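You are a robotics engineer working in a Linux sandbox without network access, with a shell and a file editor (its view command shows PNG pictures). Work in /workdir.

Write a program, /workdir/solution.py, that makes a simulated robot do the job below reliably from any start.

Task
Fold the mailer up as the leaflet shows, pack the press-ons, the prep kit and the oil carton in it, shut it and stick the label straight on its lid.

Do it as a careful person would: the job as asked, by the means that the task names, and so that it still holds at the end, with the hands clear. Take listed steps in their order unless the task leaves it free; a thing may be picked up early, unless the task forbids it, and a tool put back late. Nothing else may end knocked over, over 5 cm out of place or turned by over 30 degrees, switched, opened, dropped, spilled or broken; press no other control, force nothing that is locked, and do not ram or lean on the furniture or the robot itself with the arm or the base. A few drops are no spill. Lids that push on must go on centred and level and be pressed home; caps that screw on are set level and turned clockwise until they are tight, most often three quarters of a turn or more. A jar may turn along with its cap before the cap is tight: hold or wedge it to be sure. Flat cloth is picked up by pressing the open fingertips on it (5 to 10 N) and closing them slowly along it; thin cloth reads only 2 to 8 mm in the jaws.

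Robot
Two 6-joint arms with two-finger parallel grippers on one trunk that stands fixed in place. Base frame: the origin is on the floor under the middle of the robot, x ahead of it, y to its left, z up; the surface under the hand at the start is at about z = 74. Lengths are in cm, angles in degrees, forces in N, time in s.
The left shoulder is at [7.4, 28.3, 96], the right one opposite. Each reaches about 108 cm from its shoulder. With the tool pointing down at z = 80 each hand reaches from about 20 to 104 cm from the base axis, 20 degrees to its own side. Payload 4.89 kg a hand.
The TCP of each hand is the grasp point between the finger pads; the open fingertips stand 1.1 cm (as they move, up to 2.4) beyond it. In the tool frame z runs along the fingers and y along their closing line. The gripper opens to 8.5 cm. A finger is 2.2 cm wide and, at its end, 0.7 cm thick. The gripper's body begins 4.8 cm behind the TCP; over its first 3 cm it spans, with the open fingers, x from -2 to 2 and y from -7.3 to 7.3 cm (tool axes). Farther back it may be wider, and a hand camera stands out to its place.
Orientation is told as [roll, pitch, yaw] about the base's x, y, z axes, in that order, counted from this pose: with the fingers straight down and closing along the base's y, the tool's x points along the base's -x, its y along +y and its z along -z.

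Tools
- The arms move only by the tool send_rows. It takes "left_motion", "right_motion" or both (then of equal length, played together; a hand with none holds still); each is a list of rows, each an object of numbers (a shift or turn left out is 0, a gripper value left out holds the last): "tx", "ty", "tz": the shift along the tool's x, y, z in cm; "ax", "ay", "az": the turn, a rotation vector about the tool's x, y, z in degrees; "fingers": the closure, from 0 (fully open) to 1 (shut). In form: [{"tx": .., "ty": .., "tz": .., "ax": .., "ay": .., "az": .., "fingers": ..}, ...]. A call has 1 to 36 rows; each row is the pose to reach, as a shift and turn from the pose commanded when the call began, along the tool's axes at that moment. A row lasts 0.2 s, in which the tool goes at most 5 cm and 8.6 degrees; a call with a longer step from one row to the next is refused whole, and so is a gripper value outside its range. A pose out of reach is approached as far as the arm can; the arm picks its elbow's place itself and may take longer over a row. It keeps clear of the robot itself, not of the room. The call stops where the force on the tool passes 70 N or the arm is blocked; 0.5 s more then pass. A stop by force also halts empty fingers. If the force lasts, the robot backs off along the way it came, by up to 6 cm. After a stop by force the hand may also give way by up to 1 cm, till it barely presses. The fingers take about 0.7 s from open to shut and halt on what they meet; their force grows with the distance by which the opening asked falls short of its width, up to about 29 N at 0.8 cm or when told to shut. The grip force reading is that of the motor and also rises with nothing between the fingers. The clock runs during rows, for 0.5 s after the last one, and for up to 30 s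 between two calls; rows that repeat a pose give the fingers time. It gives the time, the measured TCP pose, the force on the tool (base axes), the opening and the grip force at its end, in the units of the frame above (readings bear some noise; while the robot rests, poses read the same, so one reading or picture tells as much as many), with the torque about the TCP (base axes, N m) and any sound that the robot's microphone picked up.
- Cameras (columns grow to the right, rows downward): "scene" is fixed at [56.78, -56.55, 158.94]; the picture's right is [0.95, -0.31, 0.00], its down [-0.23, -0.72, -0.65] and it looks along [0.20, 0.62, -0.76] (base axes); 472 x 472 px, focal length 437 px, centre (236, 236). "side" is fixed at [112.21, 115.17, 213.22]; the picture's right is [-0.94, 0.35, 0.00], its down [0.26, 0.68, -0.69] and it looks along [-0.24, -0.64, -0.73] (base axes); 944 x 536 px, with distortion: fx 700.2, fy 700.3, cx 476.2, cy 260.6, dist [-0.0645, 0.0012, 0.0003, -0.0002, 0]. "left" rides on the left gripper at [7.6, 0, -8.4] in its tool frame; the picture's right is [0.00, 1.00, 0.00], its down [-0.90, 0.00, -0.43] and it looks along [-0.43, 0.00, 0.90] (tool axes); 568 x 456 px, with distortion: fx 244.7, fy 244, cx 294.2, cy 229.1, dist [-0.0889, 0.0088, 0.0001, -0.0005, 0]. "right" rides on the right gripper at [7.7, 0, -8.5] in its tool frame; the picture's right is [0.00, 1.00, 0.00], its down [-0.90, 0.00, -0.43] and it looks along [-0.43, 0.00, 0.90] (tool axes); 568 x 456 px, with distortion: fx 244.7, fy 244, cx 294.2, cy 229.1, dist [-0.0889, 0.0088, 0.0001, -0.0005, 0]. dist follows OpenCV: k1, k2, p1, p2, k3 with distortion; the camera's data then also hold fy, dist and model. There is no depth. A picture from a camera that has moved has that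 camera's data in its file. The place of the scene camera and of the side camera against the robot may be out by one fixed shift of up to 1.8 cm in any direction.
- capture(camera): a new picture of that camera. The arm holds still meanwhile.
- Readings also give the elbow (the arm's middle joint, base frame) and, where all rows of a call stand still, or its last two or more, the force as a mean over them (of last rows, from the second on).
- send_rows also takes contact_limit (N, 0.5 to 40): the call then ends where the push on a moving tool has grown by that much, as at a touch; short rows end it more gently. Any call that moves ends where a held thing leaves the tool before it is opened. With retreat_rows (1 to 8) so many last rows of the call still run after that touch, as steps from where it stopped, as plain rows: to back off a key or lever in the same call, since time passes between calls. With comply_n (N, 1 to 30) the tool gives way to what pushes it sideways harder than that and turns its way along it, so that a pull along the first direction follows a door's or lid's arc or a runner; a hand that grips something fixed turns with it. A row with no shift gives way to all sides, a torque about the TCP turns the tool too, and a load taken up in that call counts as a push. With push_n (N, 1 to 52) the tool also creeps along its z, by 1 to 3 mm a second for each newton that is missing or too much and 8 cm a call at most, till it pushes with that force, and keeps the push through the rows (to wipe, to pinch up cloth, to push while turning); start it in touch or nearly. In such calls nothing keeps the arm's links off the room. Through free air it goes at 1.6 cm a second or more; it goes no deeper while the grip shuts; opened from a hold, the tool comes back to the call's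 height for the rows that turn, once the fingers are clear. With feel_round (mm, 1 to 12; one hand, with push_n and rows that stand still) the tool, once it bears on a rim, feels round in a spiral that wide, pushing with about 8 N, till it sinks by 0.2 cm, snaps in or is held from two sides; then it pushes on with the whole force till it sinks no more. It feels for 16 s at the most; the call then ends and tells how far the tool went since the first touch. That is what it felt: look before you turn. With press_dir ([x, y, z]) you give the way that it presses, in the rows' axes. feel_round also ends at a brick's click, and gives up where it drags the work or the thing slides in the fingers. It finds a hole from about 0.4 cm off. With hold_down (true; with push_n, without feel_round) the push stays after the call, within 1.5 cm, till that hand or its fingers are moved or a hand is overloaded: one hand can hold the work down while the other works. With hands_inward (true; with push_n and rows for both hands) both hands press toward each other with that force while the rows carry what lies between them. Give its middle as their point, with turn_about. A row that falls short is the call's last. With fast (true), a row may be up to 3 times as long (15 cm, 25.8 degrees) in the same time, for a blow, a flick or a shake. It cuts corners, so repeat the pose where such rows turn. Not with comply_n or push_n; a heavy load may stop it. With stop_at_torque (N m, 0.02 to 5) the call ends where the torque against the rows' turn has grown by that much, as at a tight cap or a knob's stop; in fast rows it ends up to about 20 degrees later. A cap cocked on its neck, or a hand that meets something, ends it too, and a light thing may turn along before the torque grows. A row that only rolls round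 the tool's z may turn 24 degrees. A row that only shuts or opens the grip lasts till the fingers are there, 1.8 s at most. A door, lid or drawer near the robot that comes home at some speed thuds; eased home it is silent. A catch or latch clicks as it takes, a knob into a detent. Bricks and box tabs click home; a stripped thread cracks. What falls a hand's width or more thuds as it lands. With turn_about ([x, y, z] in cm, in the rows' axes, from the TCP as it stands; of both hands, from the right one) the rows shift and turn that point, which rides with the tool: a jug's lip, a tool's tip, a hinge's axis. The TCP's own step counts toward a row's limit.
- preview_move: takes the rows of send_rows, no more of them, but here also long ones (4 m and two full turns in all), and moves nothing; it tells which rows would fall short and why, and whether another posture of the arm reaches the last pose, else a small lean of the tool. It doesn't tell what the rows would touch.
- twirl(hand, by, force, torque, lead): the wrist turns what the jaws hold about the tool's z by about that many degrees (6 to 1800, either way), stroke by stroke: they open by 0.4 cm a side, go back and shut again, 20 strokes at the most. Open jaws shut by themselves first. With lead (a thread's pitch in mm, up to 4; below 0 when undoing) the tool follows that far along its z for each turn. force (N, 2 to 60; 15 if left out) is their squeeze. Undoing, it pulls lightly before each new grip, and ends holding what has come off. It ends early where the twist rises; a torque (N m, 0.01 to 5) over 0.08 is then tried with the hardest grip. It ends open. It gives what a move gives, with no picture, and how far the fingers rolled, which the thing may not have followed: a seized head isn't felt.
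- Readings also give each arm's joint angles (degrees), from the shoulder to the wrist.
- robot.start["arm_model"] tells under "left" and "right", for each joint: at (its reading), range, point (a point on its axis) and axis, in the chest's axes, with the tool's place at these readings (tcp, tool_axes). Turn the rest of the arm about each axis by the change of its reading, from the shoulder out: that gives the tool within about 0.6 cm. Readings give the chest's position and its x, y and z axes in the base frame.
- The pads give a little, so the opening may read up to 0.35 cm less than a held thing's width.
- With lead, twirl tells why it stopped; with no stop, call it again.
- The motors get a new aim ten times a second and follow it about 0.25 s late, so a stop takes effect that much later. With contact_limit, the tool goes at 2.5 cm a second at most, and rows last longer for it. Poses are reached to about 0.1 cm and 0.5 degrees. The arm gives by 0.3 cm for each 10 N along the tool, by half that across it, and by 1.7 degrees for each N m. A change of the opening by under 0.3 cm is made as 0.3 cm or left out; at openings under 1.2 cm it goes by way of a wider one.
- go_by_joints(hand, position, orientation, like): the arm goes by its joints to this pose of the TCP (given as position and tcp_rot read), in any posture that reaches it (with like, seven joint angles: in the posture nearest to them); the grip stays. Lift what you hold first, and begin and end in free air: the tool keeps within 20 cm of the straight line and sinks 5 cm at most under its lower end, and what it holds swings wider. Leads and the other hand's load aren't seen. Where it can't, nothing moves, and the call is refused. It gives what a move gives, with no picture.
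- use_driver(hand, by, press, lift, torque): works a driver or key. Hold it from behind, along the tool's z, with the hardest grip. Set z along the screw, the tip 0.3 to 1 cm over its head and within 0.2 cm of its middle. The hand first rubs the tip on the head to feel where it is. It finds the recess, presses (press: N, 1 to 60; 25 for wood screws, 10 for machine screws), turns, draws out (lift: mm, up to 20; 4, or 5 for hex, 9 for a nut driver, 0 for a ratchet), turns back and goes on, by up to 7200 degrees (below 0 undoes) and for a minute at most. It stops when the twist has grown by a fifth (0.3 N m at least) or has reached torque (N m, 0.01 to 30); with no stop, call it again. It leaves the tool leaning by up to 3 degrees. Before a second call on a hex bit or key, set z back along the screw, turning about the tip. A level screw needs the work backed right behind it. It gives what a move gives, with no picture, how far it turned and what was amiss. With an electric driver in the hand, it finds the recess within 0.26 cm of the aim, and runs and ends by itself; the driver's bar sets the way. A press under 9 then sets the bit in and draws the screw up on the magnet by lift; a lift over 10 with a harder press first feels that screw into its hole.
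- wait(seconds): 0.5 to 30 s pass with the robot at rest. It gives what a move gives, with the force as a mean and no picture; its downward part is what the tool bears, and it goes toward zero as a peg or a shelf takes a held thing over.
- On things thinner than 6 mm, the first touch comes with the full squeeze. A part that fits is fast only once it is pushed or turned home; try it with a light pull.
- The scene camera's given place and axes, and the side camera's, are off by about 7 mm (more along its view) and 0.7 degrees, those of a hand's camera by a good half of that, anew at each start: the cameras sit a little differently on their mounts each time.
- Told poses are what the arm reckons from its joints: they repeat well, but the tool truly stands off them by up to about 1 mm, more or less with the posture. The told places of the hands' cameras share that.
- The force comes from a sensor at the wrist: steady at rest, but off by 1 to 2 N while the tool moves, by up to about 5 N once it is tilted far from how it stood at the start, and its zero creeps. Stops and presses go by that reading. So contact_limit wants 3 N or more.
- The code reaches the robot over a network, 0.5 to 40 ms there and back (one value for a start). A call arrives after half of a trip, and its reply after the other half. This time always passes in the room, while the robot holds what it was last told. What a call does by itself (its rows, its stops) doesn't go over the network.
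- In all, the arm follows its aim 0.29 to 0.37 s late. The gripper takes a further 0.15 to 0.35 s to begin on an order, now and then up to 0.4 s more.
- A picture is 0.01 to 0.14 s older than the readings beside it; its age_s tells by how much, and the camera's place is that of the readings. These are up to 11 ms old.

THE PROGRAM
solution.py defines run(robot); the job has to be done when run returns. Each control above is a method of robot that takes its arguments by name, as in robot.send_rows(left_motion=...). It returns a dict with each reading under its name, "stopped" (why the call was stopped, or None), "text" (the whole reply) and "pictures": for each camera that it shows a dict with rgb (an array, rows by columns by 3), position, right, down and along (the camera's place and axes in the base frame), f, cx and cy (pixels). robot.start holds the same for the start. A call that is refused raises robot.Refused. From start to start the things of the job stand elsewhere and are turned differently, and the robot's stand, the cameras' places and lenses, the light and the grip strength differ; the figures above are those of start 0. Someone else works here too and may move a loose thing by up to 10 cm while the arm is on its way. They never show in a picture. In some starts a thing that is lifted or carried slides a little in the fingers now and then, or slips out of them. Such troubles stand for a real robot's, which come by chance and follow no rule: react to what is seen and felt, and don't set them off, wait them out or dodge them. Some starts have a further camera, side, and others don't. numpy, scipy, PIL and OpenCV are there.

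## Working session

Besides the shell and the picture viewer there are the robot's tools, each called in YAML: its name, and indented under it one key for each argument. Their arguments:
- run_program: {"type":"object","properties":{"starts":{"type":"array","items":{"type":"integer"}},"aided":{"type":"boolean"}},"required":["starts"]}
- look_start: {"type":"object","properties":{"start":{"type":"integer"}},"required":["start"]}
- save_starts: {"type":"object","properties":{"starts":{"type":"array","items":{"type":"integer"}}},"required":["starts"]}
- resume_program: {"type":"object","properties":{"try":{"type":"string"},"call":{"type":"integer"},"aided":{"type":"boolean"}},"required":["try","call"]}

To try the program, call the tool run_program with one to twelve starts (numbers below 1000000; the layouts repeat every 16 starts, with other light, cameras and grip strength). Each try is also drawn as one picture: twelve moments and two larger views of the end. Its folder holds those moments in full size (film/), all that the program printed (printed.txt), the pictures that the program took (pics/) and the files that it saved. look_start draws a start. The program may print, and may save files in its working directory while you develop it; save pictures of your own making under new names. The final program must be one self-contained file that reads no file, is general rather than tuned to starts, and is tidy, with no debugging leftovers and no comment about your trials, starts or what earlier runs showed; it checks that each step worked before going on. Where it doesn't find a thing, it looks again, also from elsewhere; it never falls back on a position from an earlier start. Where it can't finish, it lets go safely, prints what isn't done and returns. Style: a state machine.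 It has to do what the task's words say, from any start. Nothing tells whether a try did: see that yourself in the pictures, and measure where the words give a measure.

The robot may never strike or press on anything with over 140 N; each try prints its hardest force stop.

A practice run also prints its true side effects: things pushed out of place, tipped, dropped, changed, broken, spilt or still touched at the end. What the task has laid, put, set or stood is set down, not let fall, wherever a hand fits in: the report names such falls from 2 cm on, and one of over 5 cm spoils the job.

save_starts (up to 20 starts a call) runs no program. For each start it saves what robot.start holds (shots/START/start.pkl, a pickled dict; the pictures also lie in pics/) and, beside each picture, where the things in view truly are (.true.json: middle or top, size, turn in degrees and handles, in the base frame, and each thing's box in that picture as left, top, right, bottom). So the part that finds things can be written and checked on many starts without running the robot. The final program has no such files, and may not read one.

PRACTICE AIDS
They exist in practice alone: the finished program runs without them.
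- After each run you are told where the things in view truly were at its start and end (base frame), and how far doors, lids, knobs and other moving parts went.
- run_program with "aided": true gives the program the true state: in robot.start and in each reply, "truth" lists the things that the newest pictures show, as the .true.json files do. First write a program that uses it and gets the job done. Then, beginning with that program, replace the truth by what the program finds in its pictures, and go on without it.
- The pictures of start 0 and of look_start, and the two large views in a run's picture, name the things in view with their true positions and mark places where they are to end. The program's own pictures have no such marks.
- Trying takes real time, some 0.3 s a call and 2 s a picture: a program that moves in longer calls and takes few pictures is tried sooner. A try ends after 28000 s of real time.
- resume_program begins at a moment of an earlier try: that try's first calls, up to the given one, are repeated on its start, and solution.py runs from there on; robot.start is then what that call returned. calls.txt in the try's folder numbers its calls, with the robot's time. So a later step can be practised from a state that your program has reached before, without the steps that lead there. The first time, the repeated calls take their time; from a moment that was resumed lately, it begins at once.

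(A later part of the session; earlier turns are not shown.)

```bash
cd /workdir && cat src/b_hands.py src/c_fold.py
```

```text
# ---------------------------------------------------------------- moving the hands

class Failure(Exception):
    """A step could not be done."""


class Hands:
    """Both arms: keeps the poses last asked for, the latest readings and what has to be kept clear of."""

    def __init__(self, robot):
        self.robot, self.state = robot, robot.start
        self.aim = {hand: self.pose(hand) for hand in SIDE}
        self.load = {hand: None for hand in SIDE}
        self.obstacles = {}
        self.clicks = 0

    def read(self, reply):
        self.state = reply
        self.clicks += " ".join(re.findall(r"heard:[^.\n]*", reply["text"])).count("click")
        return reply

    def width(self, hand):
        return float(np.clip(self.state[hand + "_width"], 0, OPEN))

    def pose(self, hand):
        R = Rotation.from_euler("xyz", self.state[hand + "_tcp_rot"], degrees=True).as_matrix() @ DOWN
        width = self.width(hand)
        return Pose(np.array(self.state[hand + "_position"]) + R[:, 2] * tip_length(width), R, width)

    def settle(self, hand):
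        """Takes the measured pose as the one asked for."""
        now, width = self.pose(hand), self.aim[hand].width
        self.aim[hand] = Pose(now.tcp + now.R[:, 2] * tip_length(width), now.R, width)

    def move(self, hand, way, **options):
        return self.move_both({hand: way}, **options)

    def move_both(self, ways, step=3.0, turn=7.8, stay=0, **options):
        """Goes through the poses, at most `step` cm and `turn` degrees a row. Tells whether a touch ended it."""
        ways = {hand: [way] if isinstance(way, Pose) else list(way) for hand, way in ways.items()}
        rows, last = [], {hand: self.aim[hand] for hand in ways}
        for i in range(max(map(len, ways.values()))):
            goal = {hand: way[min(i, len(way) - 1)] for hand, way in ways.items()}
            n = max(1, *(int(np.ceil(max(np.linalg.norm(goal[h].tcp - last[h].tcp) / step,
                                         np.linalg.norm(rotvec(last[h].R.T @ goal[h].R)) / turn) - 1e-6))
                         for h in ways))
            rows += [{hand: blend(last[hand], goal[hand], j / n) for hand in ways} for j in range(1, n + 1)]
            last = goal
        rows += rows[-1:] * stay
        while rows:
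            part = rows[:36]
            motions = {hand + "_motion": [self._row(hand, row[hand]) for row in part] for hand in ways}
            stopped = self.read(self.robot.send_rows(**motions, **options))["stopped"] or ""
            number = re.search(r"in row (\d+)", stopped)
            count = min(int(number.group(1)), len(part)) if number else len(part)
            self.aim.update(part[count - 1])
            if stopped or "push_n" in options:
                for hand in ways:
                    self.settle(hand)
            if "as was asked" in stopped:
                return True
            if stopped and ("left the tool" not in stopped or any(self.load[hand] is not None for hand in ways)):
                raise Failure(stopped)
            rows = rows[count:]
            if stopped and rows:
                return self.move_both({hand: [row[hand] for row in rows] for hand in ways}, step, turn, **options)
        return False

    def _row(self, hand, pose):
        start = self.aim[hand]
        closure = np.clip(1 - pose.width / OPEN, 0, 1)
        values = [*start.R.T @ (pose.tcp - start.tcp), *rotvec(start.R.T @ pose.R), closure]
        return dict(zip(("tx", "ty", "tz", "ax", "ay", "az", "fingers"), map(float, values)))

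    def glide(self, hand, *poses, step=4.5):
        """A move through free air."""
        way, last = [], self.aim[hand]
        for pose in poses:
            way += sweep(hand, last, pose)
            last = pose
        self.move(hand, way, step=step)
        self.settle(hand)

    def clearance(self, hand, pose, obstacles):
        body = spheres(hand, pose)
        if self.load[hand] is not None:
            load = self.load[hand]
            body = np.vstack([body, np.c_[pose.tip + load[:, :3] @ pose.R.T, load[:, 3]]])
        return gap(body, obstacles)

    def surroundings(self, hand, without=()):
        things = [balls for name, balls in self.obstacles.items() if name not in without]
        return np.vstack([spheres(OTHER[hand], self.aim[OTHER[hand]]), *things])

    def route(self, hand, goal, height):
        """The lowest and shortest way to the goal, by way of `height` over the table, that keeps clear of all."""
        now, around = self.aim[hand], self.surroundings(hand)
        wanted = min(2.0, self.clearance(hand, now, around) - 0.3, self.clearance(hand, goal, around) - 0.3)
        best = None
        for top in TABLE + vec(height, *(h for h in (14, 20, 29, 36) if h > height)):
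            a, b = (p.moved(Z * max(0, top - p.tip[2])) for p in (now, goal))
            turning = [a] + sweep(hand, a, b)
            half = turning[len(turning) // 2]
            near = min(a.tip[0], b.tip[0]) - 10
            corners = [[], [(b.tip[0], a.tip[1])], [(a.tip[0], b.tip[1])], [(near, a.tip[1]), (near, b.tip[1])]]
            for via, R in [(via, R) for via in corners for R in ((half.R, b.R, a.R) if via else (a.R,))]:
                stops = [now, a] + [Pose([x, y, half.tip[2]], R, b.width) for x, y in via] + [b, goal]
                way = [p for first, second in zip(stops, stops[1:]) for p in sweep(hand, first, second)]
                score = min(min(self.clearance(hand, p, around) - wanted, reach_margin(hand, p) / 4 + 2) for p in way)
                if score >= 0:
                    return stops[1:]
                if best is None or score > best[0]:
                    best = score, stops[1:]
        print(f'   ROUTE {hand} poor {best[0]:.1f} to {np.round(goal.tip)}')  #D
        return best[1]

    def travel(self, hand, goal, height=12.0):
        self.glide(hand, *self.route(hand, goal, height))

    def withdraw(self, hand, distance):
        """Backs the hand off along its fingers."""
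        self.glide(hand, self.aim[hand].back(distance), step=2.5)

    def lift(self, hand, distance, step=1.5):
        self.glide(hand, self.aim[hand].moved(distance * Z), step=step)

    def grip(self, hand, width):
        """Opens or shuts the fingers, keeping their tips at the same depth. Gives the opening reached."""
        goal = self.aim[hand].opened(width)
        n = 1 + int(abs(width - self.aim[hand].width) / 1.5)
        self.move(hand, [blend(self.aim[hand], goal, j / n) for j in range(1, n + 1)], stay=3)
        return self.width(hand)

    def touch(self, hand, goal, force=4.0, step=0.25):
        """Goes towards the goal till the hand meets something. Tells whether it did."""
        return self.move(hand, goal, step=step, contact_limit=force)

    def push(self, hand, direction, force, way=None, **options):
        aim = self.aim[hand]
        self.move(hand, way or aim, push_n=force, press_dir=[float(v) for v in aim.R.T @ direction], **options)

    def hold_down(self, hand, force):
        self.push(hand, -Z, force, stay=4, hold_down=True)


# ---------------------------------------------------------------- folding
# `side` is -1 for the mailer's left, where the left hand works, and 1 for its right;
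# `end` is -1 for its front and 1 for its back.

PIVOT = vec(0, 5, 0)
DRAG_SPOTS = [(0, -9), (0, 9), (0, 18), (0, 26.5), (12.5, 0), (-12.5, 0), (19.5, 0), (-19.5, 0)]


def wall_up(end, angle):
    """The way up along a wall that is folded by this angle."""
    return vec(0, end * cos(angle), sin(angle))


def wall_out(end, angle):
    return vec(0, end * sin(angle), -cos(angle))


def wall_point(end, angle, x, up):
    return vec(x, end * FLOOR_Y, BOARD / 2) + up * wall_up(end, angle)


def from_side(side, lean):
    """Tool axes for a hand that leans out to this side, its camera to the front."""
    return axes(leaning(lean, 90 - 90 * side), -Y)


def against(point, out, R):
    """Shut fingers whose tips touch a panel's face at `point` of its middle plane; `out` is the face's normal."""
    pose = Pose(point, R)
    return pose.moved(out * (BOARD / 2 + pose.reach(out)))


def on_card(pose):
    return pose.moved(Z * (TABLE + BOARD + pose.reach(Z) - pose.tip[2]))


def come_down(H, hand, rest, force=4.0):
    """Lowers the fingertips on what should bear them at the pose `rest`."""
    H.travel(hand, rest.moved(1.0 * Z), 14)
    if not H.touch(hand, rest.moved(-1.0 * Z), force):
        raise Failure(f"the {hand} hand met nothing to press on")


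def pin(H, hand, pose, force):
    come_down(H, hand, on_card(pose))
    H.hold_down(hand, force)


def blank_spheres(box):
    return np.vstack([cover(corners, 4.0) for corners in panels(box, {}).values()])


def plan_turn(box, goal, obstacles):
    """The frames by which the flat blank gets to the goal with the least brushing against other things."""
    start, end = (vec(*frame.point(PIVOT)[:2], frame.yaw) for frame in (box, goal))
    short, ways = wrap(goal.yaw - box.yaw), []
    for turn in (short, short - 360 * np.sign(short)):
        change = vec(*(end - start)[:2], turn)
        for stages in ([(1, 1, 1)], [(1, 1, 0), (0, 0, 1)], [(0, 1, 0), (1, 0, 0), (0, 0, 1)],
                       [(1, 0, 0), (0, 1, 0), (0, 0, 1)], [(0, 1, 0), (1, 0, 1)]):
            way = [start]
            for part in change * stages:
                n = int(np.ceil(max(np.linalg.norm(part[:2]) / 2.0, abs(part[2]) / 6.0)))
                way += [way[-1] + part * i / n for i in range(1, n + 1)]
            way = [Frame(*values).shifted(*-PIVOT[:2]) for values in way]
            brushing = sum(max(0.0, 1.5 - gap(blank_spheres(frame), obstacles)) for frame in way)
            ways.append((brushing + 0.3 * len(way), way))
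    return min(ways, key=lambda option: option[0])[1]


def drag(H, way, near_edge):
    """Presses both hands on the flat blank and draws it along as much of the way as they can follow."""
    tracks = {}
    for hand, s in SIDE.items():
        R, around = axes(leaning(30, 115 * s), Z), np.vstack([H.obstacles["feeder"], H.obstacles["leaflet"]])
        for spot in DRAG_SPOTS:
            tracks[hand, spot] = []
            for frame in way:
                pose = on_card(Pose(frame.point([*spot, 0]), R))
                if pose.tip[0] < near_edge + 3 or reach_margin(hand, pose) < 6 or H.clearance(hand, pose, around) < 2:
                    break
                tracks[hand, spot].append(pose)
    options = []
    for a, b in itertools.permutations(DRAG_SPOTS, 2):
        apart = [left.tip[1] - right.tip[1] for left, right in zip(tracks["left", a], tracks["right", b])]
        count = next((i for i, distance in enumerate(apart) if distance < 15), len(apart))
        if count > 1 and np.hypot(*np.subtract(a, b)) > 20:
            options.append((count, min(apart[:count]), {"left": a, "right": b}))
    if not options:
        raise Failure("the hands can't both reach the blank")
    count, _, spots = max(options, key=lambda option: option[:2])
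    for hand in SIDE:
        come_down(H, hand, tracks[hand, spots[hand]][0])
    ways = {hand: tracks[hand, spots[hand]][:count] for hand in SIDE}
    ways = {hand: [pose.moved(H.aim[hand].tip - way[0].tip) for pose in way] for hand, way in ways.items()}
    down = [float(v) for v in H.aim["left"].R.T @ -Z]
    H.move_both({hand: way[0] for hand, way in ways.items()}, stay=3, push_n=12, press_dir=down)
    ways = {hand: [pose.moved(H.aim[hand].tip - way[0].tip) for pose in way] for hand, way in ways.items()}
    H.move_both(ways, step=1.0, push_n=12, press_dir=down)
    say(H, f'dragged {count}/{len(way)} {spots}', None, 'lr')  #D
    H.move_both({hand: H.aim[hand].moved(3 * Z) for hand in SIDE}, step=1.5)
    return way[count - 1]


def lift_edge(H, box, R, x):
    """Bends the flat front wall up by the friction of fingertips that press on its cut edge."""
    edge = FLOOR_Y + WALL + 1.1
    H.travel("right", box.pose(Pose([x, -edge - 1.0, 0.8], R)), 14)
    if not H.touch("right", box.pose(Pose([x, -edge - 1.0, -0.5], R)), 3.0, 0.1):
        raise Failure("there is no table in front of the blank")
    level = box.local(H.pose("right").tip)[2] + 0.06
    H.move("right", [box.pose(Pose([x, y, level], R)) for y in (-edge - 1.0, -edge + 0.05)], step=0.25)
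    H.push("right", box.R @ Y, 16, stay=3)
    say(H, 'edge', box, 'r', 'fw')  #D
    for angle in range(0, 60, 10):
        shift = box.R @ (WALL * (wall_up(-1, angle + 10) - wall_up(-1, angle)))
        H.push("right", -box.R @ wall_up(-1, angle), 16, H.aim["right"].moved(shift), step=0.2)
    say(H, 'edge up', box, 'r', 'fw')  #D


def raise_front_wall(H, box, angle):
    """Folds the front wall well past upright, so that it springs back to stand; it now stands at `angle`."""
    R, x = axes(-Z, -Y), 3.5
    pin(H, "left", box.pose(Pose([2, 3, 0], axes(leaning(45, 150), Z))), 38)
    if angle < 18:
        lift_edge(H, box, R, x)
    else:
        rim = wall_point(-1, angle, x, WALL)
        H.travel("right", box.pose(Pose([x, rim[1] - 2.5, max(0.5, rim[2] - 2.0)], R)), 14)
        H.move("right", box.pose(Pose([x, rim[1] / 2 - 3.5, H.aim["right"].tip[2] / 2 - TABLE / 2 + 2.0], R)), step=0.6)
    way = [against(wall_point(-1, a, x, (4.6 if a == 90 else 4.2) - sin(a - 90)), wall_out(-1, a), R)
           for a in range(90, 131, 10)]
    H.move("right", [box.pose(pose) for pose in way], step=0.6, stay=25)
    say(H, 'over', box, 'r', 'fw lfe rfe')  #D
    H.glide("right", box.pose(way[1]), box.pose(Pose([x, -11, 5.5], R)), step=1.5)
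    H.lift("left", 3)


def wall_pinch(x, angle, lean, camera):
    """Fingers astride the front wall, leaning along it by `lean`, the camera to the side `camera`."""
    up = wall_up(-1, angle)
    return Pose(wall_point(-1, angle, x, 3.7), axes(-cos(lean) * up - sin(lean) * X, camera * X), 3.0)


def take_card(H, hand, pose):
    """Comes astride a panel and pinches it."""
    H.travel(hand, pose.back(5.5), 14)
    if H.touch(hand, pose, 8.0, 0.5):
        raise Failure(f"the {hand} hand ran into something instead of coming astride the card")
    if not 0.12 < H.grip(hand, 0) < 0.6:
        raise Failure(f"the {hand} hand has no card between its fingers")


def leave_card(H, hand):
    H.grip(hand, 2.5)
    H.withdraw(hand, 6)


def slide(H, hand, box, goal, pinch):
    """Slides the mailer over the table by its pinched front wall."""
    held, turn = pinch.opened(0), wrap(goal.yaw - box.yaw)
    shares = np.linspace(0, 1, 2 + int(abs(turn) / 10))
    way = [Frame(*(box.origin + u * (goal.origin - box.origin))[:2], box.yaw + u * turn) for u in shares]
    H.move(hand, [frame.pose(held.moved(0.5 * Z)) for frame in way] + [goal.pose(held)], step=1.5, turn=5)


def rolled(pinch, side, angle, span):
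    """The pinch that lifts this side of the mailer by rolling it about its other end, `span` from the middle."""
    return pinch.opened(0).turned(-side * angle * Y, vec(-side * span, 0, 0))


def pin_right_side(H, box):
    pin(H, "right", box.pose(Pose([18.0, -1.0, 0], axes(leaning(45, 0), Z), 5.0)), 30)


def raise_back_wall(H, box, front):
    """Gets a finger under the tuck and swings the lid up, which folds the back wall."""
    R, pinch = from_side(-1, 55), wall_pinch(2.5, front, 20, -1)

    def behind_tuck(angles):
        return [box.pose(Pose(wall_point(1, a, -7.7, 19.6) + 1.25 * wall_out(1, a), R).back(-2.1)) for a in angles]

    take_card(H, "right", box.pose(pinch))
    H.move("right", box.pose(rolled(pinch, -1, 11, 23)), step=1.0)
    H.travel("left", box.pose(Pose([-10.6, 25.4, 1.4], R)), 14)
    H.move("left", box.pose(Pose([-5.6, 25.4, 1.4], R)), step=1.5)
    H.move("right", box.pose(rolled(pinch, -1, 1, 23)), step=1.0)
    leave_card(H, "right")
    pin(H, "right", box.pose(Pose([-2, 0, 0], from_side(1, 35))), 25)
    say(H, 'pinned', box, 'lr')  #D
    H.move("left", behind_tuck(np.linspace(14, 78, 10)), step=1.2, stay=10)
    H.move("left", behind_tuck(np.linspace(70, 35, 5)), step=2.0)
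    H.lift("right", 3)
    H.withdraw("right", 10)
    pin_right_side(H, box)
    H.move("left", behind_tuck(np.linspace(40, 126, 14)), step=1.5, stay=25)
    say(H, 'stage2', box, 'l')  #D
    H.move("left", behind_tuck(np.linspace(120, 60, 7)), step=2.0)
    H.withdraw("left", 12)


def overfold_back_wall(H, box, start):
    """Presses the leaning back wall far over while the right hand pins the blank, so that it stays upright."""
    def behind(angle):
        up, out = wall_up(1, angle), wall_out(1, angle)
        along = X - np.interp(angle, [70, 150], [0.55, 0.1]) * up - np.interp(angle, [70, 150], [0.32, 0.8]) * out
        return box.pose(against(wall_point(1, angle, -6.0, 4.6), out, axes(along, out)))

    aside = box.R @ (-11 * X)
    H.travel("left", behind(start).moved(aside), 14)
    H.move("left", behind(start), step=2.0)
    H.move("left", [behind(a) for a in np.linspace(start, 162, 12)], step=0.6, turn=6, stay=25)
    say(H, 'overfold', box, 'l')  #D
    H.move("left", [behind(a) for a in np.linspace(162, 76, 9)], step=1.5)
    H.glide("left", H.aim["left"].moved(aside))
    H.lift("right", 3)
    H.withdraw("right", 8)


def steady_front_wall(H, hand, box, angle):
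    """Pinches the front wall on the hand's own side and holds it upright. Gives that pinch."""
    s = SIDE[hand]
    take_card(H, hand, box.pose(wall_pinch(-4.5 * s, angle, 35 * s, -s)))
    pinch = wall_pinch(-4.5 * s, 90, 35 * s, -s).opened(0)
    H.move(hand, box.pose(pinch), step=0.6, turn=4)
    return pinch


def fold_flap(H, hand, box, end, wall, x, up):
    """Swings an ear or a wing far in with one fingertip, so that it springs back to a right angle."""
    side = -SIDE[hand]
    R, hinge = from_side(side, 55), wall_point(end, wall, side * x, up)

    def behind(angle):
        along = side * cos(angle) * X - sin(angle) * wall_out(end, wall)
        out = side * sin(angle) * X + cos(angle) * wall_out(end, wall)
        return box.pose(against(hinge + 3.8 * along, out, R))

    start = behind(0).moved(2.6 * end * box.R[:, 1])
    H.travel(hand, start.back(6), 12)
    H.move(hand, start, step=2.0)
    H.move(hand, [behind(a) for a in np.linspace(0, 158, 16)], step=0.8, stay=25)
    say(H, 'flap', box, hand[0])  #D
    H.move(hand, [behind(a) for a in np.linspace(140, 65, 6)], step=1.5)
    H.withdraw(hand, 8)


def beside_panel(side):
    """Fingertips on the table next to the flat side panel's end."""
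    return Pose([side * 25.0, -0.5, 1.0], from_side(side, 50))


def astride_side(side, inner, outer, z, lean=0):
    """Fingers astride a side wall, at these distances from the mailer's middle."""
    return Pose([side * (inner + outer) / 2, -0.5 + lean / 14, z], axes(leaning(lean, -90), -Y), outer - inner)


def roll_side(H, hand, box, pinch, span):
    """Raises a side panel from below and rolls it over the ears, while the other hand holds the front wall."""
    holder, side = OTHER[hand], -SIDE[hand]
    out = side * X

    def rising(angle):
        along, under = cos(angle) * out + sin(angle) * Z, sin(angle) * out - cos(angle) * Z
        return against(vec(side * FLOOR_X, -0.5, BOARD / 2) + 11.8 * along, under, from_side(side, 50))

    def rolling(angle, lean, width):
        along, face = cos(angle) * Z - sin(angle) * out, sin(angle) * Z + cos(angle) * out
        crease = vec(side * np.interp(angle, [0, 60], [9.33, 8.8]), -0.5, 6.75)
        finger = against(crease + np.interp(angle, [0, 90], [5.0, 4.2]) * along, face, from_side(side, lean))
        return Pose(finger.tip + (width / 2) * (cos(lean) * out - sin(lean) * Z), finger.R, width)

    H.move(holder, box.pose(rolled(pinch, side, np.degrees(4.0 / (23 + span)), span)), step=1.0)
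    H.travel(hand, box.pose(beside_panel(side)), 12)
    H.move(hand, box.pose(beside_panel(side).moved(-4 * out)), step=1.5)
    H.move(holder, box.pose(pinch), step=1.0)
    H.move(hand, [box.pose(rising(a)) for a in (15, 30, 45, 60, 70, 80, 90)], step=1.2)
    say(H, 'rise', box, hand[0])  #D
    way = [rolling(*p) for p in ((15, 42, 0), (30, 34, 1.5), (45, 25, 3), (60, 16, 4.5), (75, 8, 5.5), (90, 0, 5.5))]
    way += [astride_side(side, *p) for p in ((5.0, 10.3, 5.6), (5.4, 9.8, 4.6), (5.7, 9.6, 3.4, 15), (5.8, 9.6, 2.1, 32))]
    H.move(hand, [box.pose(pose) for pose in way], step=0.6, turn=4, stay=2)
    say(H, 'roll', box, hand[0])  #D


def lock_side(H, hand, box):
    """Squeezes the rolled side wall together and presses it down till its tabs click into the floor."""
    side, clicks = -SIDE[hand], H.clicks
    for attempt in range(3):
        for inner, outer, z in ((6.8, 9.6, 1.8), (7.7, 9.6, 1.8), (9.1, 9.1, 2.0 + 0.4 * attempt)):
            H.move(hand, box.pose(astride_side(side, inner, outer, z, 32)), step=0.1, stay=4)
        say(H, 'closed', box, hand[0], 'riw rwt row liw lwt low')  #D
        if H.width(hand) < 1.2:
            H.push(hand, -Z, 42, stay=10)
            H.push(hand, -Z, 34, H.aim[hand].opened(1.7), stay=10)
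            say(H, 'press', box, hand[0], 'riw rwt row liw lwt low')  #D
        H.move(hand, box.pose(astride_side(side, 7.5, 10.5, 2.4, 32)), step=0.3, stay=3)
        if H.clicks >= clicks + 2:
            break
    H.withdraw(hand, 7)
    return H.clicks >= clicks + 2
```

```bash
cd /workdir && cat src/d_pack.py src/e_shut.py
```

```text
# ---------------------------------------------------------------- packing

# in the mailer's frame: the middle of the underside, the heading of the camera's end, the roll about the long axis
STOWED = {"press-ons": (vec(-3.0, 0, BOARD), -90, 10), "prep kit": (vec(3.7, 0, BOARD), -90, -8),
          "oil carton": (vec(0.5, -2.0, 2.0), 180, 0)}
GRASP_LEAN = {"press-ons": 15, "prep kit": 15, "oil carton": 0}


def good_spheres(name, place):
    length, width, height = GOODS[name]
    points = [(x, y, height - 0.8) for x in np.linspace(0.8 - length / 2, length / 2 - 0.8, 7)
              for y in np.linspace(0.8 - width / 2, width / 2 - 0.8, 3)]
    return np.c_[place.point(points), np.full(len(points), 1.0)]


def grasp(name):
    """Open fingers astride one of the goods, in its own frame, the wrist leaning along it."""
    lean = GRASP_LEAN[name]
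    return Pose([0, 0, 0.35 + 1.1 * sin(lean)], axes(leaning(lean, 0), X), GOODS[name][1] + 2.2)


def grasp_room(H, name, place):
    """How much room the left hand has, in its joints and round it, to take a thing at this place."""
    pose = place.pose(grasp(name))
    around = H.surroundings("left", without=(name,))
    return min(reach_margin("left", pose) / 8, reach_margin("left", over_good(place)) / 8,
               gap(spheres("left", pose), around), gap(spheres("left", over_good(place)), around), 3.0)


def handier(H, name, place):
    """The thing's frame or its half turn, whichever the hand takes better."""
    return max(place, place.shifted(0, 0, 180), key=lambda frame: grasp_room(H, name, frame) - 0.2 * frame.R[0, 0])


def over_good(place):
    """The hand's camera straight over a thing."""
    return place.pose(Pose([-6.0, 0, 13], axes(-Z, X), OPEN))


def pick(H, name, place):
    pose, width = place.pose(grasp(name)), GOODS[name][1]
    H.glide("left", pose.moved(2.2 * Z), step=3.0)
    if H.touch("left", pose, 6.0, 0.5):
        raise Failure(f"the fingers came down on something beside the {name}")
    if abs(H.grip("left", width - 1.0) - width + 0.1) > 0.45:
        raise Failure(f"the fingers missed the {name}")
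    held = good_spheres(name, place)
    H.load["left"] = np.c_[(held[:, :3] - pose.tip) @ pose.R, held[:, 3]]
    del H.obstacles[name]
    H.lift("left", 3)


def set_down(H, name, pose, above):
    """Lowers the held thing from this height till it rests, and lets go. Fails if it catches on the way."""
    H.travel("left", pose.moved(above * Z), 3)
    caught = H.touch("left", pose.moved(1.0 * Z), 4.0, 0.5)
    if not caught:
        H.touch("left", pose.moved(-0.6 * Z), 3.5, 0.15)
    say(H, f'down {H.aim["left"].tip[2] - pose.tip[2]:.2f}', None, 'l', 'none')  #D
    if H.aim["left"].tip[2] > pose.tip[2] + 1.6:
        H.lift("left", 3)
        raise Failure(f"the {name} caught on something on the way down")
    H.load["left"] = None
    H.grip("left", GOODS[name][1] + 0.7)
    H.lift("left", above, 2.0)


def stowed_pose(name, width):
    """The hand's pose in the mailer's frame when the thing that it holds comes to rest inside."""
    at, towards, roll = STOWED[name]
    turn, held = rot(towards * Z), grasp(name)
    held = Pose(at + turn @ held.tip, turn @ held.R, width).turned(roll * Y, at)
    return held.moved(GOODS[name][1] / 2 * sin(abs(roll)) * Z)


# ---------------------------------------------------------------- shutting

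def lid_point(lid, x, along):
    return wall_point(1, 90, x, WALL) + along * wall_up(1, 90 + lid)


def tuck_point(lid, tuck, x, along):
    return lid_point(lid, x, LID) + along * wall_up(1, 90 + lid + tuck)


def tuck_pinch(hand, lid, tuck):
    """Fingers astride the tuck of the open lid, leaning towards the hand's own side."""
    s, up = SIDE[hand], wall_up(1, 90 + lid + tuck)
    return Pose(tuck_point(lid, tuck, -s * 1.0, 3.0), axes(-cos(35) * up + s * sin(35) * X, s * X), 3.0)


def steady_lid(H, hand, box, lid, tuck):
    """Pinches the tuck and holds the lid upright."""
    take_card(H, hand, box.pose(tuck_pinch(hand, lid, tuck)))
    H.move(hand, box.pose(tuck_pinch(hand, 0, tuck).opened(0)), step=0.6, turn=4)


def hold_box(H, box):
    """Keeps the right hand pressing on top of the right side wall."""
    rest = box.pose(Pose([8.9, -1.0, 7.5], from_side(1, 66)))
    H.travel("right", rest.moved(box.R @ vec(3, 0, 1.2)))
    H.move("right", rest.moved(1.0 * Z))
    if not H.touch("right", rest.moved(-0.8 * Z), 5):
        raise Failure("the right hand missed the side wall")
    H.hold_down("right", 20)


def bend_tuck(H, box, lid, tuck):
    def bent(angles):
        return [box.pose(tuck_pinch("left", 0, a).opened(0)) for a in angles]

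    steady_lid(H, "left", box, lid, tuck)
    H.move("left", bent(np.linspace(tuck, 82, 15)), step=1.5, turn=6, stay=10)
    H.move("left", bent(np.linspace(76, 46, 6)), step=1.5, turn=6)
    leave_card(H, "left")


def tuck_in(H, box, lid, tuck):
    """Clamps lid and tuck between the open fingers, leads the tuck in behind the front wall and presses the lid home."""
    x = -1.0

    def clamping(lid, tuck, off=0.0):
        upper = lid_point(lid, x, LID - 3.3) + BOARD / 2 * wall_out(1, 90 + lid)
        lower = tuck_point(lid, tuck, x, 3.3) + (BOARD / 2 + off) * wall_out(1, 90 + lid + tuck)
        lean, width = max(lid + tuck / 2 - 90, -10), np.linalg.norm(upper - lower)
        return box.pose(Pose(lower + width / 2 * vec(0, cos(lean), sin(lean)), axes(leaning(lean, -90), -X), width))

    def pressing(lid):
        lean, width = np.interp(lid, [68, 90], [33, 10]), np.interp(lid, [68, 76], [4.4, 6.5])
        upper = lid_point(lid, x, LID - np.interp(lid, [68, 90], [3.3, 2.0])) + BOARD / 2 * wall_out(1, 90 + lid)
        return box.pose(Pose(upper - width / 2 * vec(0, cos(lean), sin(lean)), axes(leaning(lean, -90), -X), width))

    stages = [(0, 70), (12, 82), (26, 92), (36, 108), (46, 119), (56, 119), (62, 116), (68, 110)]
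    stages = [(lid, tuck)] + [stage for stage in stages if stage[0] > lid - 8 and stage[1] > tuck]
    H.travel("left", clamping(lid, tuck, 2.5), 28)
    way = [clamping(*angles) for a, b in zip(stages, stages[1:]) for angles in np.linspace(a, b, 5)[1:]]
    H.move("left", way, step=0.6, turn=5)
    say(H, 'clamped', box, 'l', 'lid tf llw rlw')  #D
    H.move("left", [pressing(a) for a in (70, 73, 76, 80, 84, 87)], step=0.4, turn=4)
    H.push("left", -Z, 10, stay=25)
    say(H, 'pressed', box, 'l', 'lid tf llw rlw')  #D
    H.lift("left", 5, 0.7)


# ---------------------------------------------------------------- labelling

LID_TOP = 6.72
LABEL_PLACE = vec(2.5, 0, LID_TOP)
LABEL_HOLD = axes(leaning(55, -90), X)
LABEL_FREE, LABEL_SLOPE = 6.85, 40.0


def feeder_spheres(label):
    body = [(x, y + FEEDER_BEHIND, z, 2.3) for x in (-2.8, 0, 2.8) for y in (-3, 0, 3) for z in (0.3, 2.6)]
    body = vec(*body, *((x, y, LABEL_Z - 0.8, 1.4) for x in (-2, 0, 2) for y in (-3, -1, 1, 3, 5)))
    return np.c_[label.point(body[:, :3]), body[:, 3]]


def over_label(label):
    return label.pose(Pose([0, -6, 15], axes(leaning(35, -90), X), OPEN))


def peel_label(H, label):
    """Pinches the label's free end and lifts it off the feeder."""
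    def at(y, z, width):
        return label.pose(Pose([0, y, z], LABEL_HOLD, width))

    H.glide("right", at(-7.5, LABEL_Z + 2, 3.0), at(-7, LABEL_Z, 3.0), step=2.5)
    if H.touch("right", at(-2.6, LABEL_Z, 3.0), 5.0, 0.5):
        raise Failure("the fingers ran into the feeder")
    H.move("right", [at(-2.6, LABEL_Z + 0.2, 2.0), at(-2.6, LABEL_Z + 0.5, 1.0), at(-2.6, LABEL_Z + 0.8, 0)], stay=5)
    say(H, 'pinched', label, 'r', 'none')  #D
    H.move("right", at(-2.6, LABEL_Z + 7.5, 0), step=0.6)
    H.load["right"] = vec(*([x, 0, z, 1.5] for x in (-2, 2) for z in (1.5, 3.5, 5.5)))


def held_label(hand, values):
    """The part of the label that stands out of the fingers: shifted across and along, skewed, and sloping."""
    across, along, skew, slope = values
    outline = vec(*((x, 0, z) for x, z in oblong(-LABEL[0] / 2, LABEL[0] / 2, 0.3 - along, LABEL_FREE)))
    outline = (outline @ rot(skew * Y).T + [across, 0, along]) @ rot((35 - slope) * X).T
    return [hand.tip + outline @ hand.R.T]


def find_held_label(views, hand):
    """How the label lies in the fingers: shifted across and along, and skewed; or None."""
    covers = overlap(views, "white", "pink")
    values, _ = climb(lambda v: covers(held_label(hand, v)), [0, 0, 0, LABEL_SLOPE], [0.6, 0.6, 6, 0], 2)
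    values, quality = fit(views, lambda v, eye: held_label(hand, v), "white", values, vec(0.5, 0.5, 6, 3), (8, 4, 2))
    LAST['quality'], LAST['values'] = quality, values  #D
    return values[:3] if quality > 0.4 else None


def laying(box, slope, held=(0, 0, 0), lift=0.0):
    """The hand's pose with the label's far edge at its place on the lid and the label rising from there."""
    across, along, skew = held
    grip = LABEL_PLACE + vec(0, LABEL[1] / 2 + 0.15, lift) + LABEL_FREE * vec(0, -cos(slope), sin(slope))
    R = LABEL_HOLD @ rot(-skew * Y)
    return box.pose(Pose(grip - R @ vec(across, 0, along), R))


def dabbing(box, y):
    R = axes(leaning(40, 180), Z)
    return box.pose(Pose(LABEL_PLACE + vec(0.84, y, 0.73), R))


def stick_label(H, box, held):
    """Lays the label down from its far edge on, holds it there, lets go of it and presses it on all along."""
    H.move("right", [laying(box, LABEL_SLOPE, held, 1.4)] + [laying(box, a, held) for a in (40, 30, 18, 8)], step=0.3)
    H.load["right"] = None
    come_down(H, "left", dabbing(box, 2.8))
    H.hold_down("left", 8)
    hold = H.aim["right"]
    up = hold.R[:, 1] * np.sign(hold.R[2, 1])
    H.move("right", [Pose(hold.tip + width / 2 * up, hold.R, width) for width in (0.7, 1.4, 2.0)], stay=4)
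    H.move("right", H.aim["right"].moved(-5 * box.R[:, 1]), step=0.25)
    H.withdraw("right", 8)
    for y in (1.3, -0.2, -1.7, -3.4, 3.6):
        H.move("left", [H.aim["left"].moved(2 * Z), dabbing(box, y).moved(1.7 * Z), dabbing(box, y).moved(0.6 * Z)], step=1.0)
        H.touch("left", dabbing(box, y).moved(-0.8 * Z))
        H.push("left", -Z, 8, stay=3)
    H.lift("left", 3)
    H.withdraw("left", 8)
```

```bash
cd /workdir && cat src/f_job.py
```

```text
# ---------------------------------------------------------------- the job

ATTEMPTS = 4
EARS = {hand: [f"{hand} front ear", f"{hand} back ear"] for hand in SIDE}
SIDE_WALL = {hand: [f"{hand} outer", f"{hand} top", f"{hand} inner"] for hand in SIDE}


def apart(a, b):
    return float(np.linalg.norm(a.origin - b.origin))


def askew(a, b, period=360.0):
    return abs(wrap(a.yaw - b.yaw, period))


class Job:
    """What is known of the work, and one method for each state; each gives the name of the next state."""

    def __init__(self, robot):
        self.hands = Hands(robot)
        self.mounts = {hand: np.zeros(6) for hand in SIDE}
        self.table = self.label = self.box = self.bench = None
        self.folds, self.goods, self.packed, self.locked, self.carried = {}, {}, [], [], None

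    # -- looking

    def view(self, hand):
        return View(hand, self.hands.robot.capture(camera=hand)["pictures"][hand], self.mounts)

    def overview(self, x, y=26.0, lean=0.0):
        """Pictures of the table by both hands from high up."""
        for hand, s in SIDE.items():
            self.hands.travel(hand, Pose([x, s * y, TABLE + 40], axes(leaning(lean, 180), -X), OPEN), 30)
        return [self.view(hand) for hand in SIDE]

    def overviews(self, shift=0.0):
        near = self.table[0]
        return self.overview(near + 14, 26 + shift) + self.overview(min(near + 36, 86) - shift / 2, 22 + shift, 8)

    def free_table(self):
        """The cells of the table that aren't under the leaflet."""
        under = self.leaflet.local(np.dstack([GRID, GRID[..., :1]]))
        return on_table(self.table, 1) & ~((under[..., 1] > -1) & (np.abs(under[..., 0]) < 23 + under[..., 1]))

    def note_box(self, box, **folds):
        self.box = box
        self.folds.update(folds)
        self.hands.obstacles["mailer"] = mailer_spheres(box, self.folds)

    def note_good(self, name, place):
        self.goods[name] = place
        self.hands.obstacles[name] = good_spheres(name, place)

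    def note_label(self, label):
        self.label = label
        self.hands.obstacles["feeder"] = feeder_spheres(label)

    def look(self, *creases, hands=SIDE):
        """Finds the mailer anew, and the angles of these creases."""
        for hand in hands:
            side = -SIDE[hand]
            bench = Frame(min(self.box.origin[0], 76), self.box.origin[1], -90)
            self.hands.travel(hand, bench.pose(Pose([side * 16, 4, 27], from_side(side, 40), 3.0)), 14)
        views = [self.view(hand) for hand in hands]
        found = find_mailer(views, self.box, self.folds, creases)
        if found is None:
            views += self.overviews() if len(hands) == 2 else []
            found = search_mailer(views, self.folds, creases)
        if found is None:
            raise Failure("the mailer isn't to be seen as it should be")
        self.note_box(found[0], **found[1])
        seen(self, views, creases)  #D
        return views

    def search(self, name):
        """Looks for one of the goods all over the table."""
        for shift in (0, 12):
            place = find_good(self.overviews(shift), name, self.free_table() & ~within(self.label, 9))
            if place:
                return self.note_good(name, place)
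        raise Failure(f"the {name} can't be found")

    # -- making room

    def choose_bench(self):
        """The place to work at: within reach of both hands, with room for the right one beside the feeder."""
        H, x = self.hands, np.clip(self.table[0] + 17, 60, 65)
        for y in np.arange(0, 20):
            bench = Frame(x, y, -90)
            flat = Frame(self.table[0] + 17, y, -90)
            circle = vec([*flat.point(PIVOT), 26.5])
            if min(H.clearance("right", bench.pose(beside_panel(1)), H.obstacles["feeder"]) - 1.5,
                   gap(circle, H.obstacles["feeder"])) > 0:
                break
        return bench

    def flat_place(self):
        return Frame(self.table[0] + 17, self.bench.origin[1], -90)

    def turning_way(self):
        obstacles = self.hands.obstacles
        return plan_turn(self.box, self.flat_place(), np.vstack([obstacles["feeder"], obstacles["leaflet"]]))

    def work_space(self):
        """Spheres over all that the mailer and the left hand will sweep near the table."""
        frames = self.turning_way()[::2] + [self.flat_place(), self.bench]
        reach = [(x, y, 0) for x in (-29, -24, -18) for y in range(-12, 32, 3)] + [(x, -0.5, 0) for x in (-32, -35, -38)]
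        return np.vstack([*map(blank_spheres, frames), np.c_[self.bench.point(reach), np.full(len(reach), 1.5)]])

    def parking_place(self, name, space):
        """The nearest place for one of the goods that is out of the work's way and apart from the others."""
        (near, _, left), now = self.table, self.goods[name]
        places = [Frame(x, y, now.yaw) for x in np.arange(near + 9, near + 48, 2) for y in np.arange(left - 8, 15, -2)]
        for place in sorted(places, key=lambda place: apart(place, now)):
            balls = good_spheres(name, place)
            if (all(gap(balls, self.hands.obstacles[other]) > 4.5 for other in self.goods if other != name)
                    and gap(balls, space) > 3 and grasp_room(self.hands, name, place) > 1.5):
                return place
        raise Failure(f"there is no room to put the {name} aside")

    def fetch(self, name):
        """Looks at one of the goods from straight above and picks it up."""
        H = self.hands
        for _ in range(4):
            expected = handier(H, name, self.goods[name])
            H.travel("left", over_good(expected), 13)
            place = find_good([self.view("left")], name, within(expected, 14))
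            if place is None:
                self.search(name)
                continue
            place = place if askew(place, expected) < 90 else place.shifted(0, 0, 180)
            self.note_good(name, place)
            if apart(place, expected) < 2.5 and askew(place, expected) < 20:
                seen_good(self, name)  #D
                self.carried = name
                return pick(H, name, place)
        raise Failure(f"the {name} can't be found")

    def put_aside(self, name, place):
        set_down(self.hands, name, place.pose(grasp(name)).opened(self.hands.aim["left"].width), 3)
        self.carried = None
        self.note_good(name, place)

    def bring(self, goal, distance=3.0):
        """Slides the mailer to the goal by its front wall, if it stands far from there."""
        if apart(self.box, goal) > distance or askew(self.box, goal) > 7:
            pinch = wall_pinch(2.5, self.folds["front"], 20, -1)
            take_card(self.hands, "right", self.box.pose(pinch))
            slide(self.hands, "right", self.box, goal, pinch)
            self.note_box(goal)
            leave_card(self.hands, "right")
            self.look("front", "back")

    def let_go(self):
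        """Frees both hands after a step has failed."""
        H = self.hands
        for hand in SIDE:
            H.settle(hand)
            if H.load[hand] is not None and hand == "left" and H.width(hand) > GOODS[self.carried][1] - 0.6:
                self.put_aside(self.carried, self.goods[self.carried])
            elif H.load[hand] is None or hand == "left":
                H.load[hand] = None
                if H.aim[hand].tip[2] < TABLE + 26:
                    H.move(hand, H.aim[hand].moved(0.4 * Z).opened(max(H.width(hand) + 1.0, 2.5)), stay=3)
                    H.withdraw(hand, 7)

    # -- the states

    def survey(self):
        H = self.hands
        first = self.overview(54, 30)
        self.table = find_table(first)
        if self.table is None:
            raise Failure("the table can't be found")
        views = first + self.overviews()
        box = find_blank(views)
        if box is None:
            raise Failure("the flat mailer can't be found")
        middle = box.point(PIVOT)
        close = []
        for hand, s in SIDE.items():
            for lean, camera in ((20, s * Y), (0, -s * Y)):
                H.travel(hand, Pose(middle + vec(-3, 9 * s, 32), axes(leaning(lean, 90 * s), camera), OPEN), 32)
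                close.append(self.view(hand))
            H.travel(hand, Pose([middle[0] - 8, middle[1] + 38 * s, TABLE + 32], DOWN, OPEN), 32)
        box = calibrate(views + close, box, self.mounts)
        if box is None:
            raise Failure("the pictures of the flat mailer don't agree")
        self.note_box(box)
        self.leaflet = find_leaflet(views, self.table)
        if self.leaflet is None:
            raise Failure("the leaflet can't be found")
        H.obstacles["leaflet"] = cover(leaflet_face(self.leaflet.shifted(0, 1))[0], 2.5, 1.3)
        label = find_label(views, self.free_table())
        if label is None:
            raise Failure("the label can't be found")
        self.note_label(label)
        for name in GOODS:
            place = find_good(views, name, self.free_table() & ~within(label, 9))
            self.note_good(name, place) if place else self.search(name)
        self.bench = self.choose_bench()
        seen_all(self, views + close)  #D
        return "make room"

    def make_room(self):
        """Moves the goods out of the way of the folding."""
        H, space = self.hands, self.work_space()
        in_the_way = [name for name, place in self.goods.items() if gap(good_spheres(name, place), space) < 1]
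        if not in_the_way:
            self.look()
            return "turn blank"
        name = max(in_the_way, key=lambda name: grasp_room(H, name, handier(H, name, self.goods[name])))
        self.fetch(name)
        self.put_aside(name, self.parking_place(name, space))
        return "make room"

    def turn_blank(self):
        """Turns the flat blank till its front wall faces the robot."""
        for _ in range(6):
            if apart(self.box, self.flat_place()) < 1.5 and askew(self.box, self.flat_place()) < 4:
                return "front wall"
            self.note_box(drag(self.hands, self.turning_way(), self.table[0]))
            self.look()
        raise Failure("the blank doesn't follow the fingers")

    def front_wall(self):
        if self.folds.get("front", 0) < 66:
            raise_front_wall(self.hands, self.box, self.folds.get("front", 0))
            self.note_box(self.box, front=76)
            self.look("front")
        if self.folds["front"] < 66:
            raise Failure("the front wall doesn't stand")
        return "back wall"

    def back_wall(self):
        H, back = self.hands, self.folds.get("back", 0)
        if back < 35:
            self.bring(Frame(min(self.flat_place().origin[0], self.bench.origin[0]), self.bench.origin[1], -90))
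            raise_back_wall(H, self.box, self.folds["front"])
            back = 67
        else:
            pin_right_side(H, self.box)
        self.note_box(self.box, back=back)
        overfold_back_wall(H, self.box, back - 6)
        self.note_box(self.box, back=86)
        self.look("front", "back", "lid")
        if self.folds["back"] < 72:
            raise Failure("the back wall doesn't stand")
        return "ears"

    def ears(self):
        H = self.hands
        self.bring(self.bench)
        for hand in SIDE:
            if any(self.folds.get(ear, 0) < 70 for ear in EARS[hand]):
                steady_front_wall(H, OTHER[hand], self.box, self.folds["front"])
                for ear, end, wall in zip(EARS[hand], (-1, 1), (90, self.folds["back"] - 3)):
                    if self.folds.get(ear, 0) < 70:
                        fold_flap(H, hand, self.box, end, wall, EAR_X, 2.0)
                        self.note_box(self.box, **{ear: 88})
                leave_card(H, OTHER[hand])
                self.look("front", "back")
        return "sides"

    def sides(self):
        H = self.hands
        for hand in SIDE:
            if hand not in self.locked:
                self.bring(self.bench)
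                pinch = steady_front_wall(H, OTHER[hand], self.box, self.folds["front"])
                roll_side(H, hand, self.box, pinch, 9.5 if self.locked else 23)
                clicked = lock_side(H, hand, self.box)
                self.note_box(self.box, front=90, back=90, **dict.fromkeys(SIDE_WALL[hand], 90))
                leave_card(H, OTHER[hand])
                self.look("lid")
                if not clicked:
                    raise Failure(f"the {hand} side wall's tabs didn't click home")
                self.locked.append(hand)
        return "pack"

    def pack(self):
        H = self.hands
        for name in GOODS:
            if name not in self.packed:
                self.fetch(name)
                H.travel("left", self.box.pose(stowed_pose(name, H.aim["left"].width)).moved(9 * Z), 10)
                seen_held(self, name)  #D
                set_down(H, name, self.box.pose(stowed_pose(name, H.aim["left"].width)), 7.5)
                self.carried = None
                self.packed.append(name)
                self.look("lid")
                seen_good(self, name)  #D
        return "wings"

    def wings(self):
        H = self.hands
        for hand in SIDE:
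            wing = hand + " wing"
            if self.folds.get(wing, 0) < 78:
                steady_lid(H, OTHER[hand], self.box, self.folds["lid"], 0)
                fold_flap(H, hand, self.box, 1, 90, WING_X, 13.6)
                self.note_box(self.box, **{wing: 90})
                leave_card(H, OTHER[hand])
                self.look("lid", wing)
                if self.folds[wing] < 78:
                    raise Failure(f"the {wing} doesn't stay folded")
        return "shut"

    def shut(self):
        H = self.hands
        hold_box(H, self.box)
        if self.folds.get("tuck", 0) < 30:
            bend_tuck(H, self.box, self.folds["lid"], self.folds.get("tuck", 0))
            self.note_box(self.box, lid=0, tuck=46)
        tuck_in(H, self.box, self.folds["lid"], self.folds["tuck"])
        self.note_box(self.box, lid=90, tuck=90)
        H.lift("right", 3)
        self.look("lid", "tuck")
        if self.folds["lid"] < 84:
            raise Failure("the lid doesn't stay shut")
        return "take label"

    def take_label(self):
        H = self.hands
        for _ in range(4):
            H.travel("right", over_label(self.label), 15)
            label = find_label([self.view("right")], within(self.label, 14))
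            label = label or find_label(self.overviews(), self.free_table() & ~within(self.box, 11))
            if label is None:
                raise Failure("the label can't be found")
            still = apart(label, self.label) < 1.5 and askew(label, self.label) < 10
            self.note_label(label)
            if still:
                seen_label(self)  #D
                peel_label(H, label)
                return "stick label"
        raise Failure("the label can't be found")

    def stick(self):
        H = self.hands
        H.travel("right", laying(self.box, LABEL_SLOPE, lift=4), 15)
        H.travel("left", self.box.pose(Pose([0, 9, 23], axes(leaning(15, 180), -X), 3.0)), 20)
        views = [self.view("left")]
        held = find_held_label(views, H.pose("right"))
        seen_label(self, views, held)  #D
        if held is None:
            raise Failure("the label isn't in the fingers")
        H.travel("left", dabbing(self.box, 2.8).moved(self.box.R @ vec(-12, 0, 8)), 14)
        stick_label(H, self.box, held)
        self.look()
        seen_label(self)  #D
        return "done"


STATES = {"survey": Job.survey, "make room": Job.make_room, "turn blank": Job.turn_blank,
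          "front wall": Job.front_wall, "back wall": Job.back_wall, "ears": Job.ears, "sides": Job.sides,
          "pack": Job.pack, "wings": Job.wings, "shut": Job.shut, "take label": Job.take_label,
          "stick label": Job.stick}


def run(robot):
    job, state, failures = Job(robot), "survey", collections.Counter()
    job, state = restore(job, state)  #D
    while state != "done":
        if not checkpoint(job, state): return  #D
        try:
            state = STATES[state](job)
        except Failure as failure:
            print(f"{state}: {failure}")
            if STRICT: snap(job.hands, 'scene', 'left', 'right'); say(job.hands, 'failed', job.box, 'lr'); return  #D
            failures[state] += 1
            job.let_go()
            if failures[state] >= ATTEMPTS:
                print("Not done:", ", ".join(list(STATES)[list(STATES).index(state):]))
                return
    print("The mailer is folded, packed, shut and labelled.")
```

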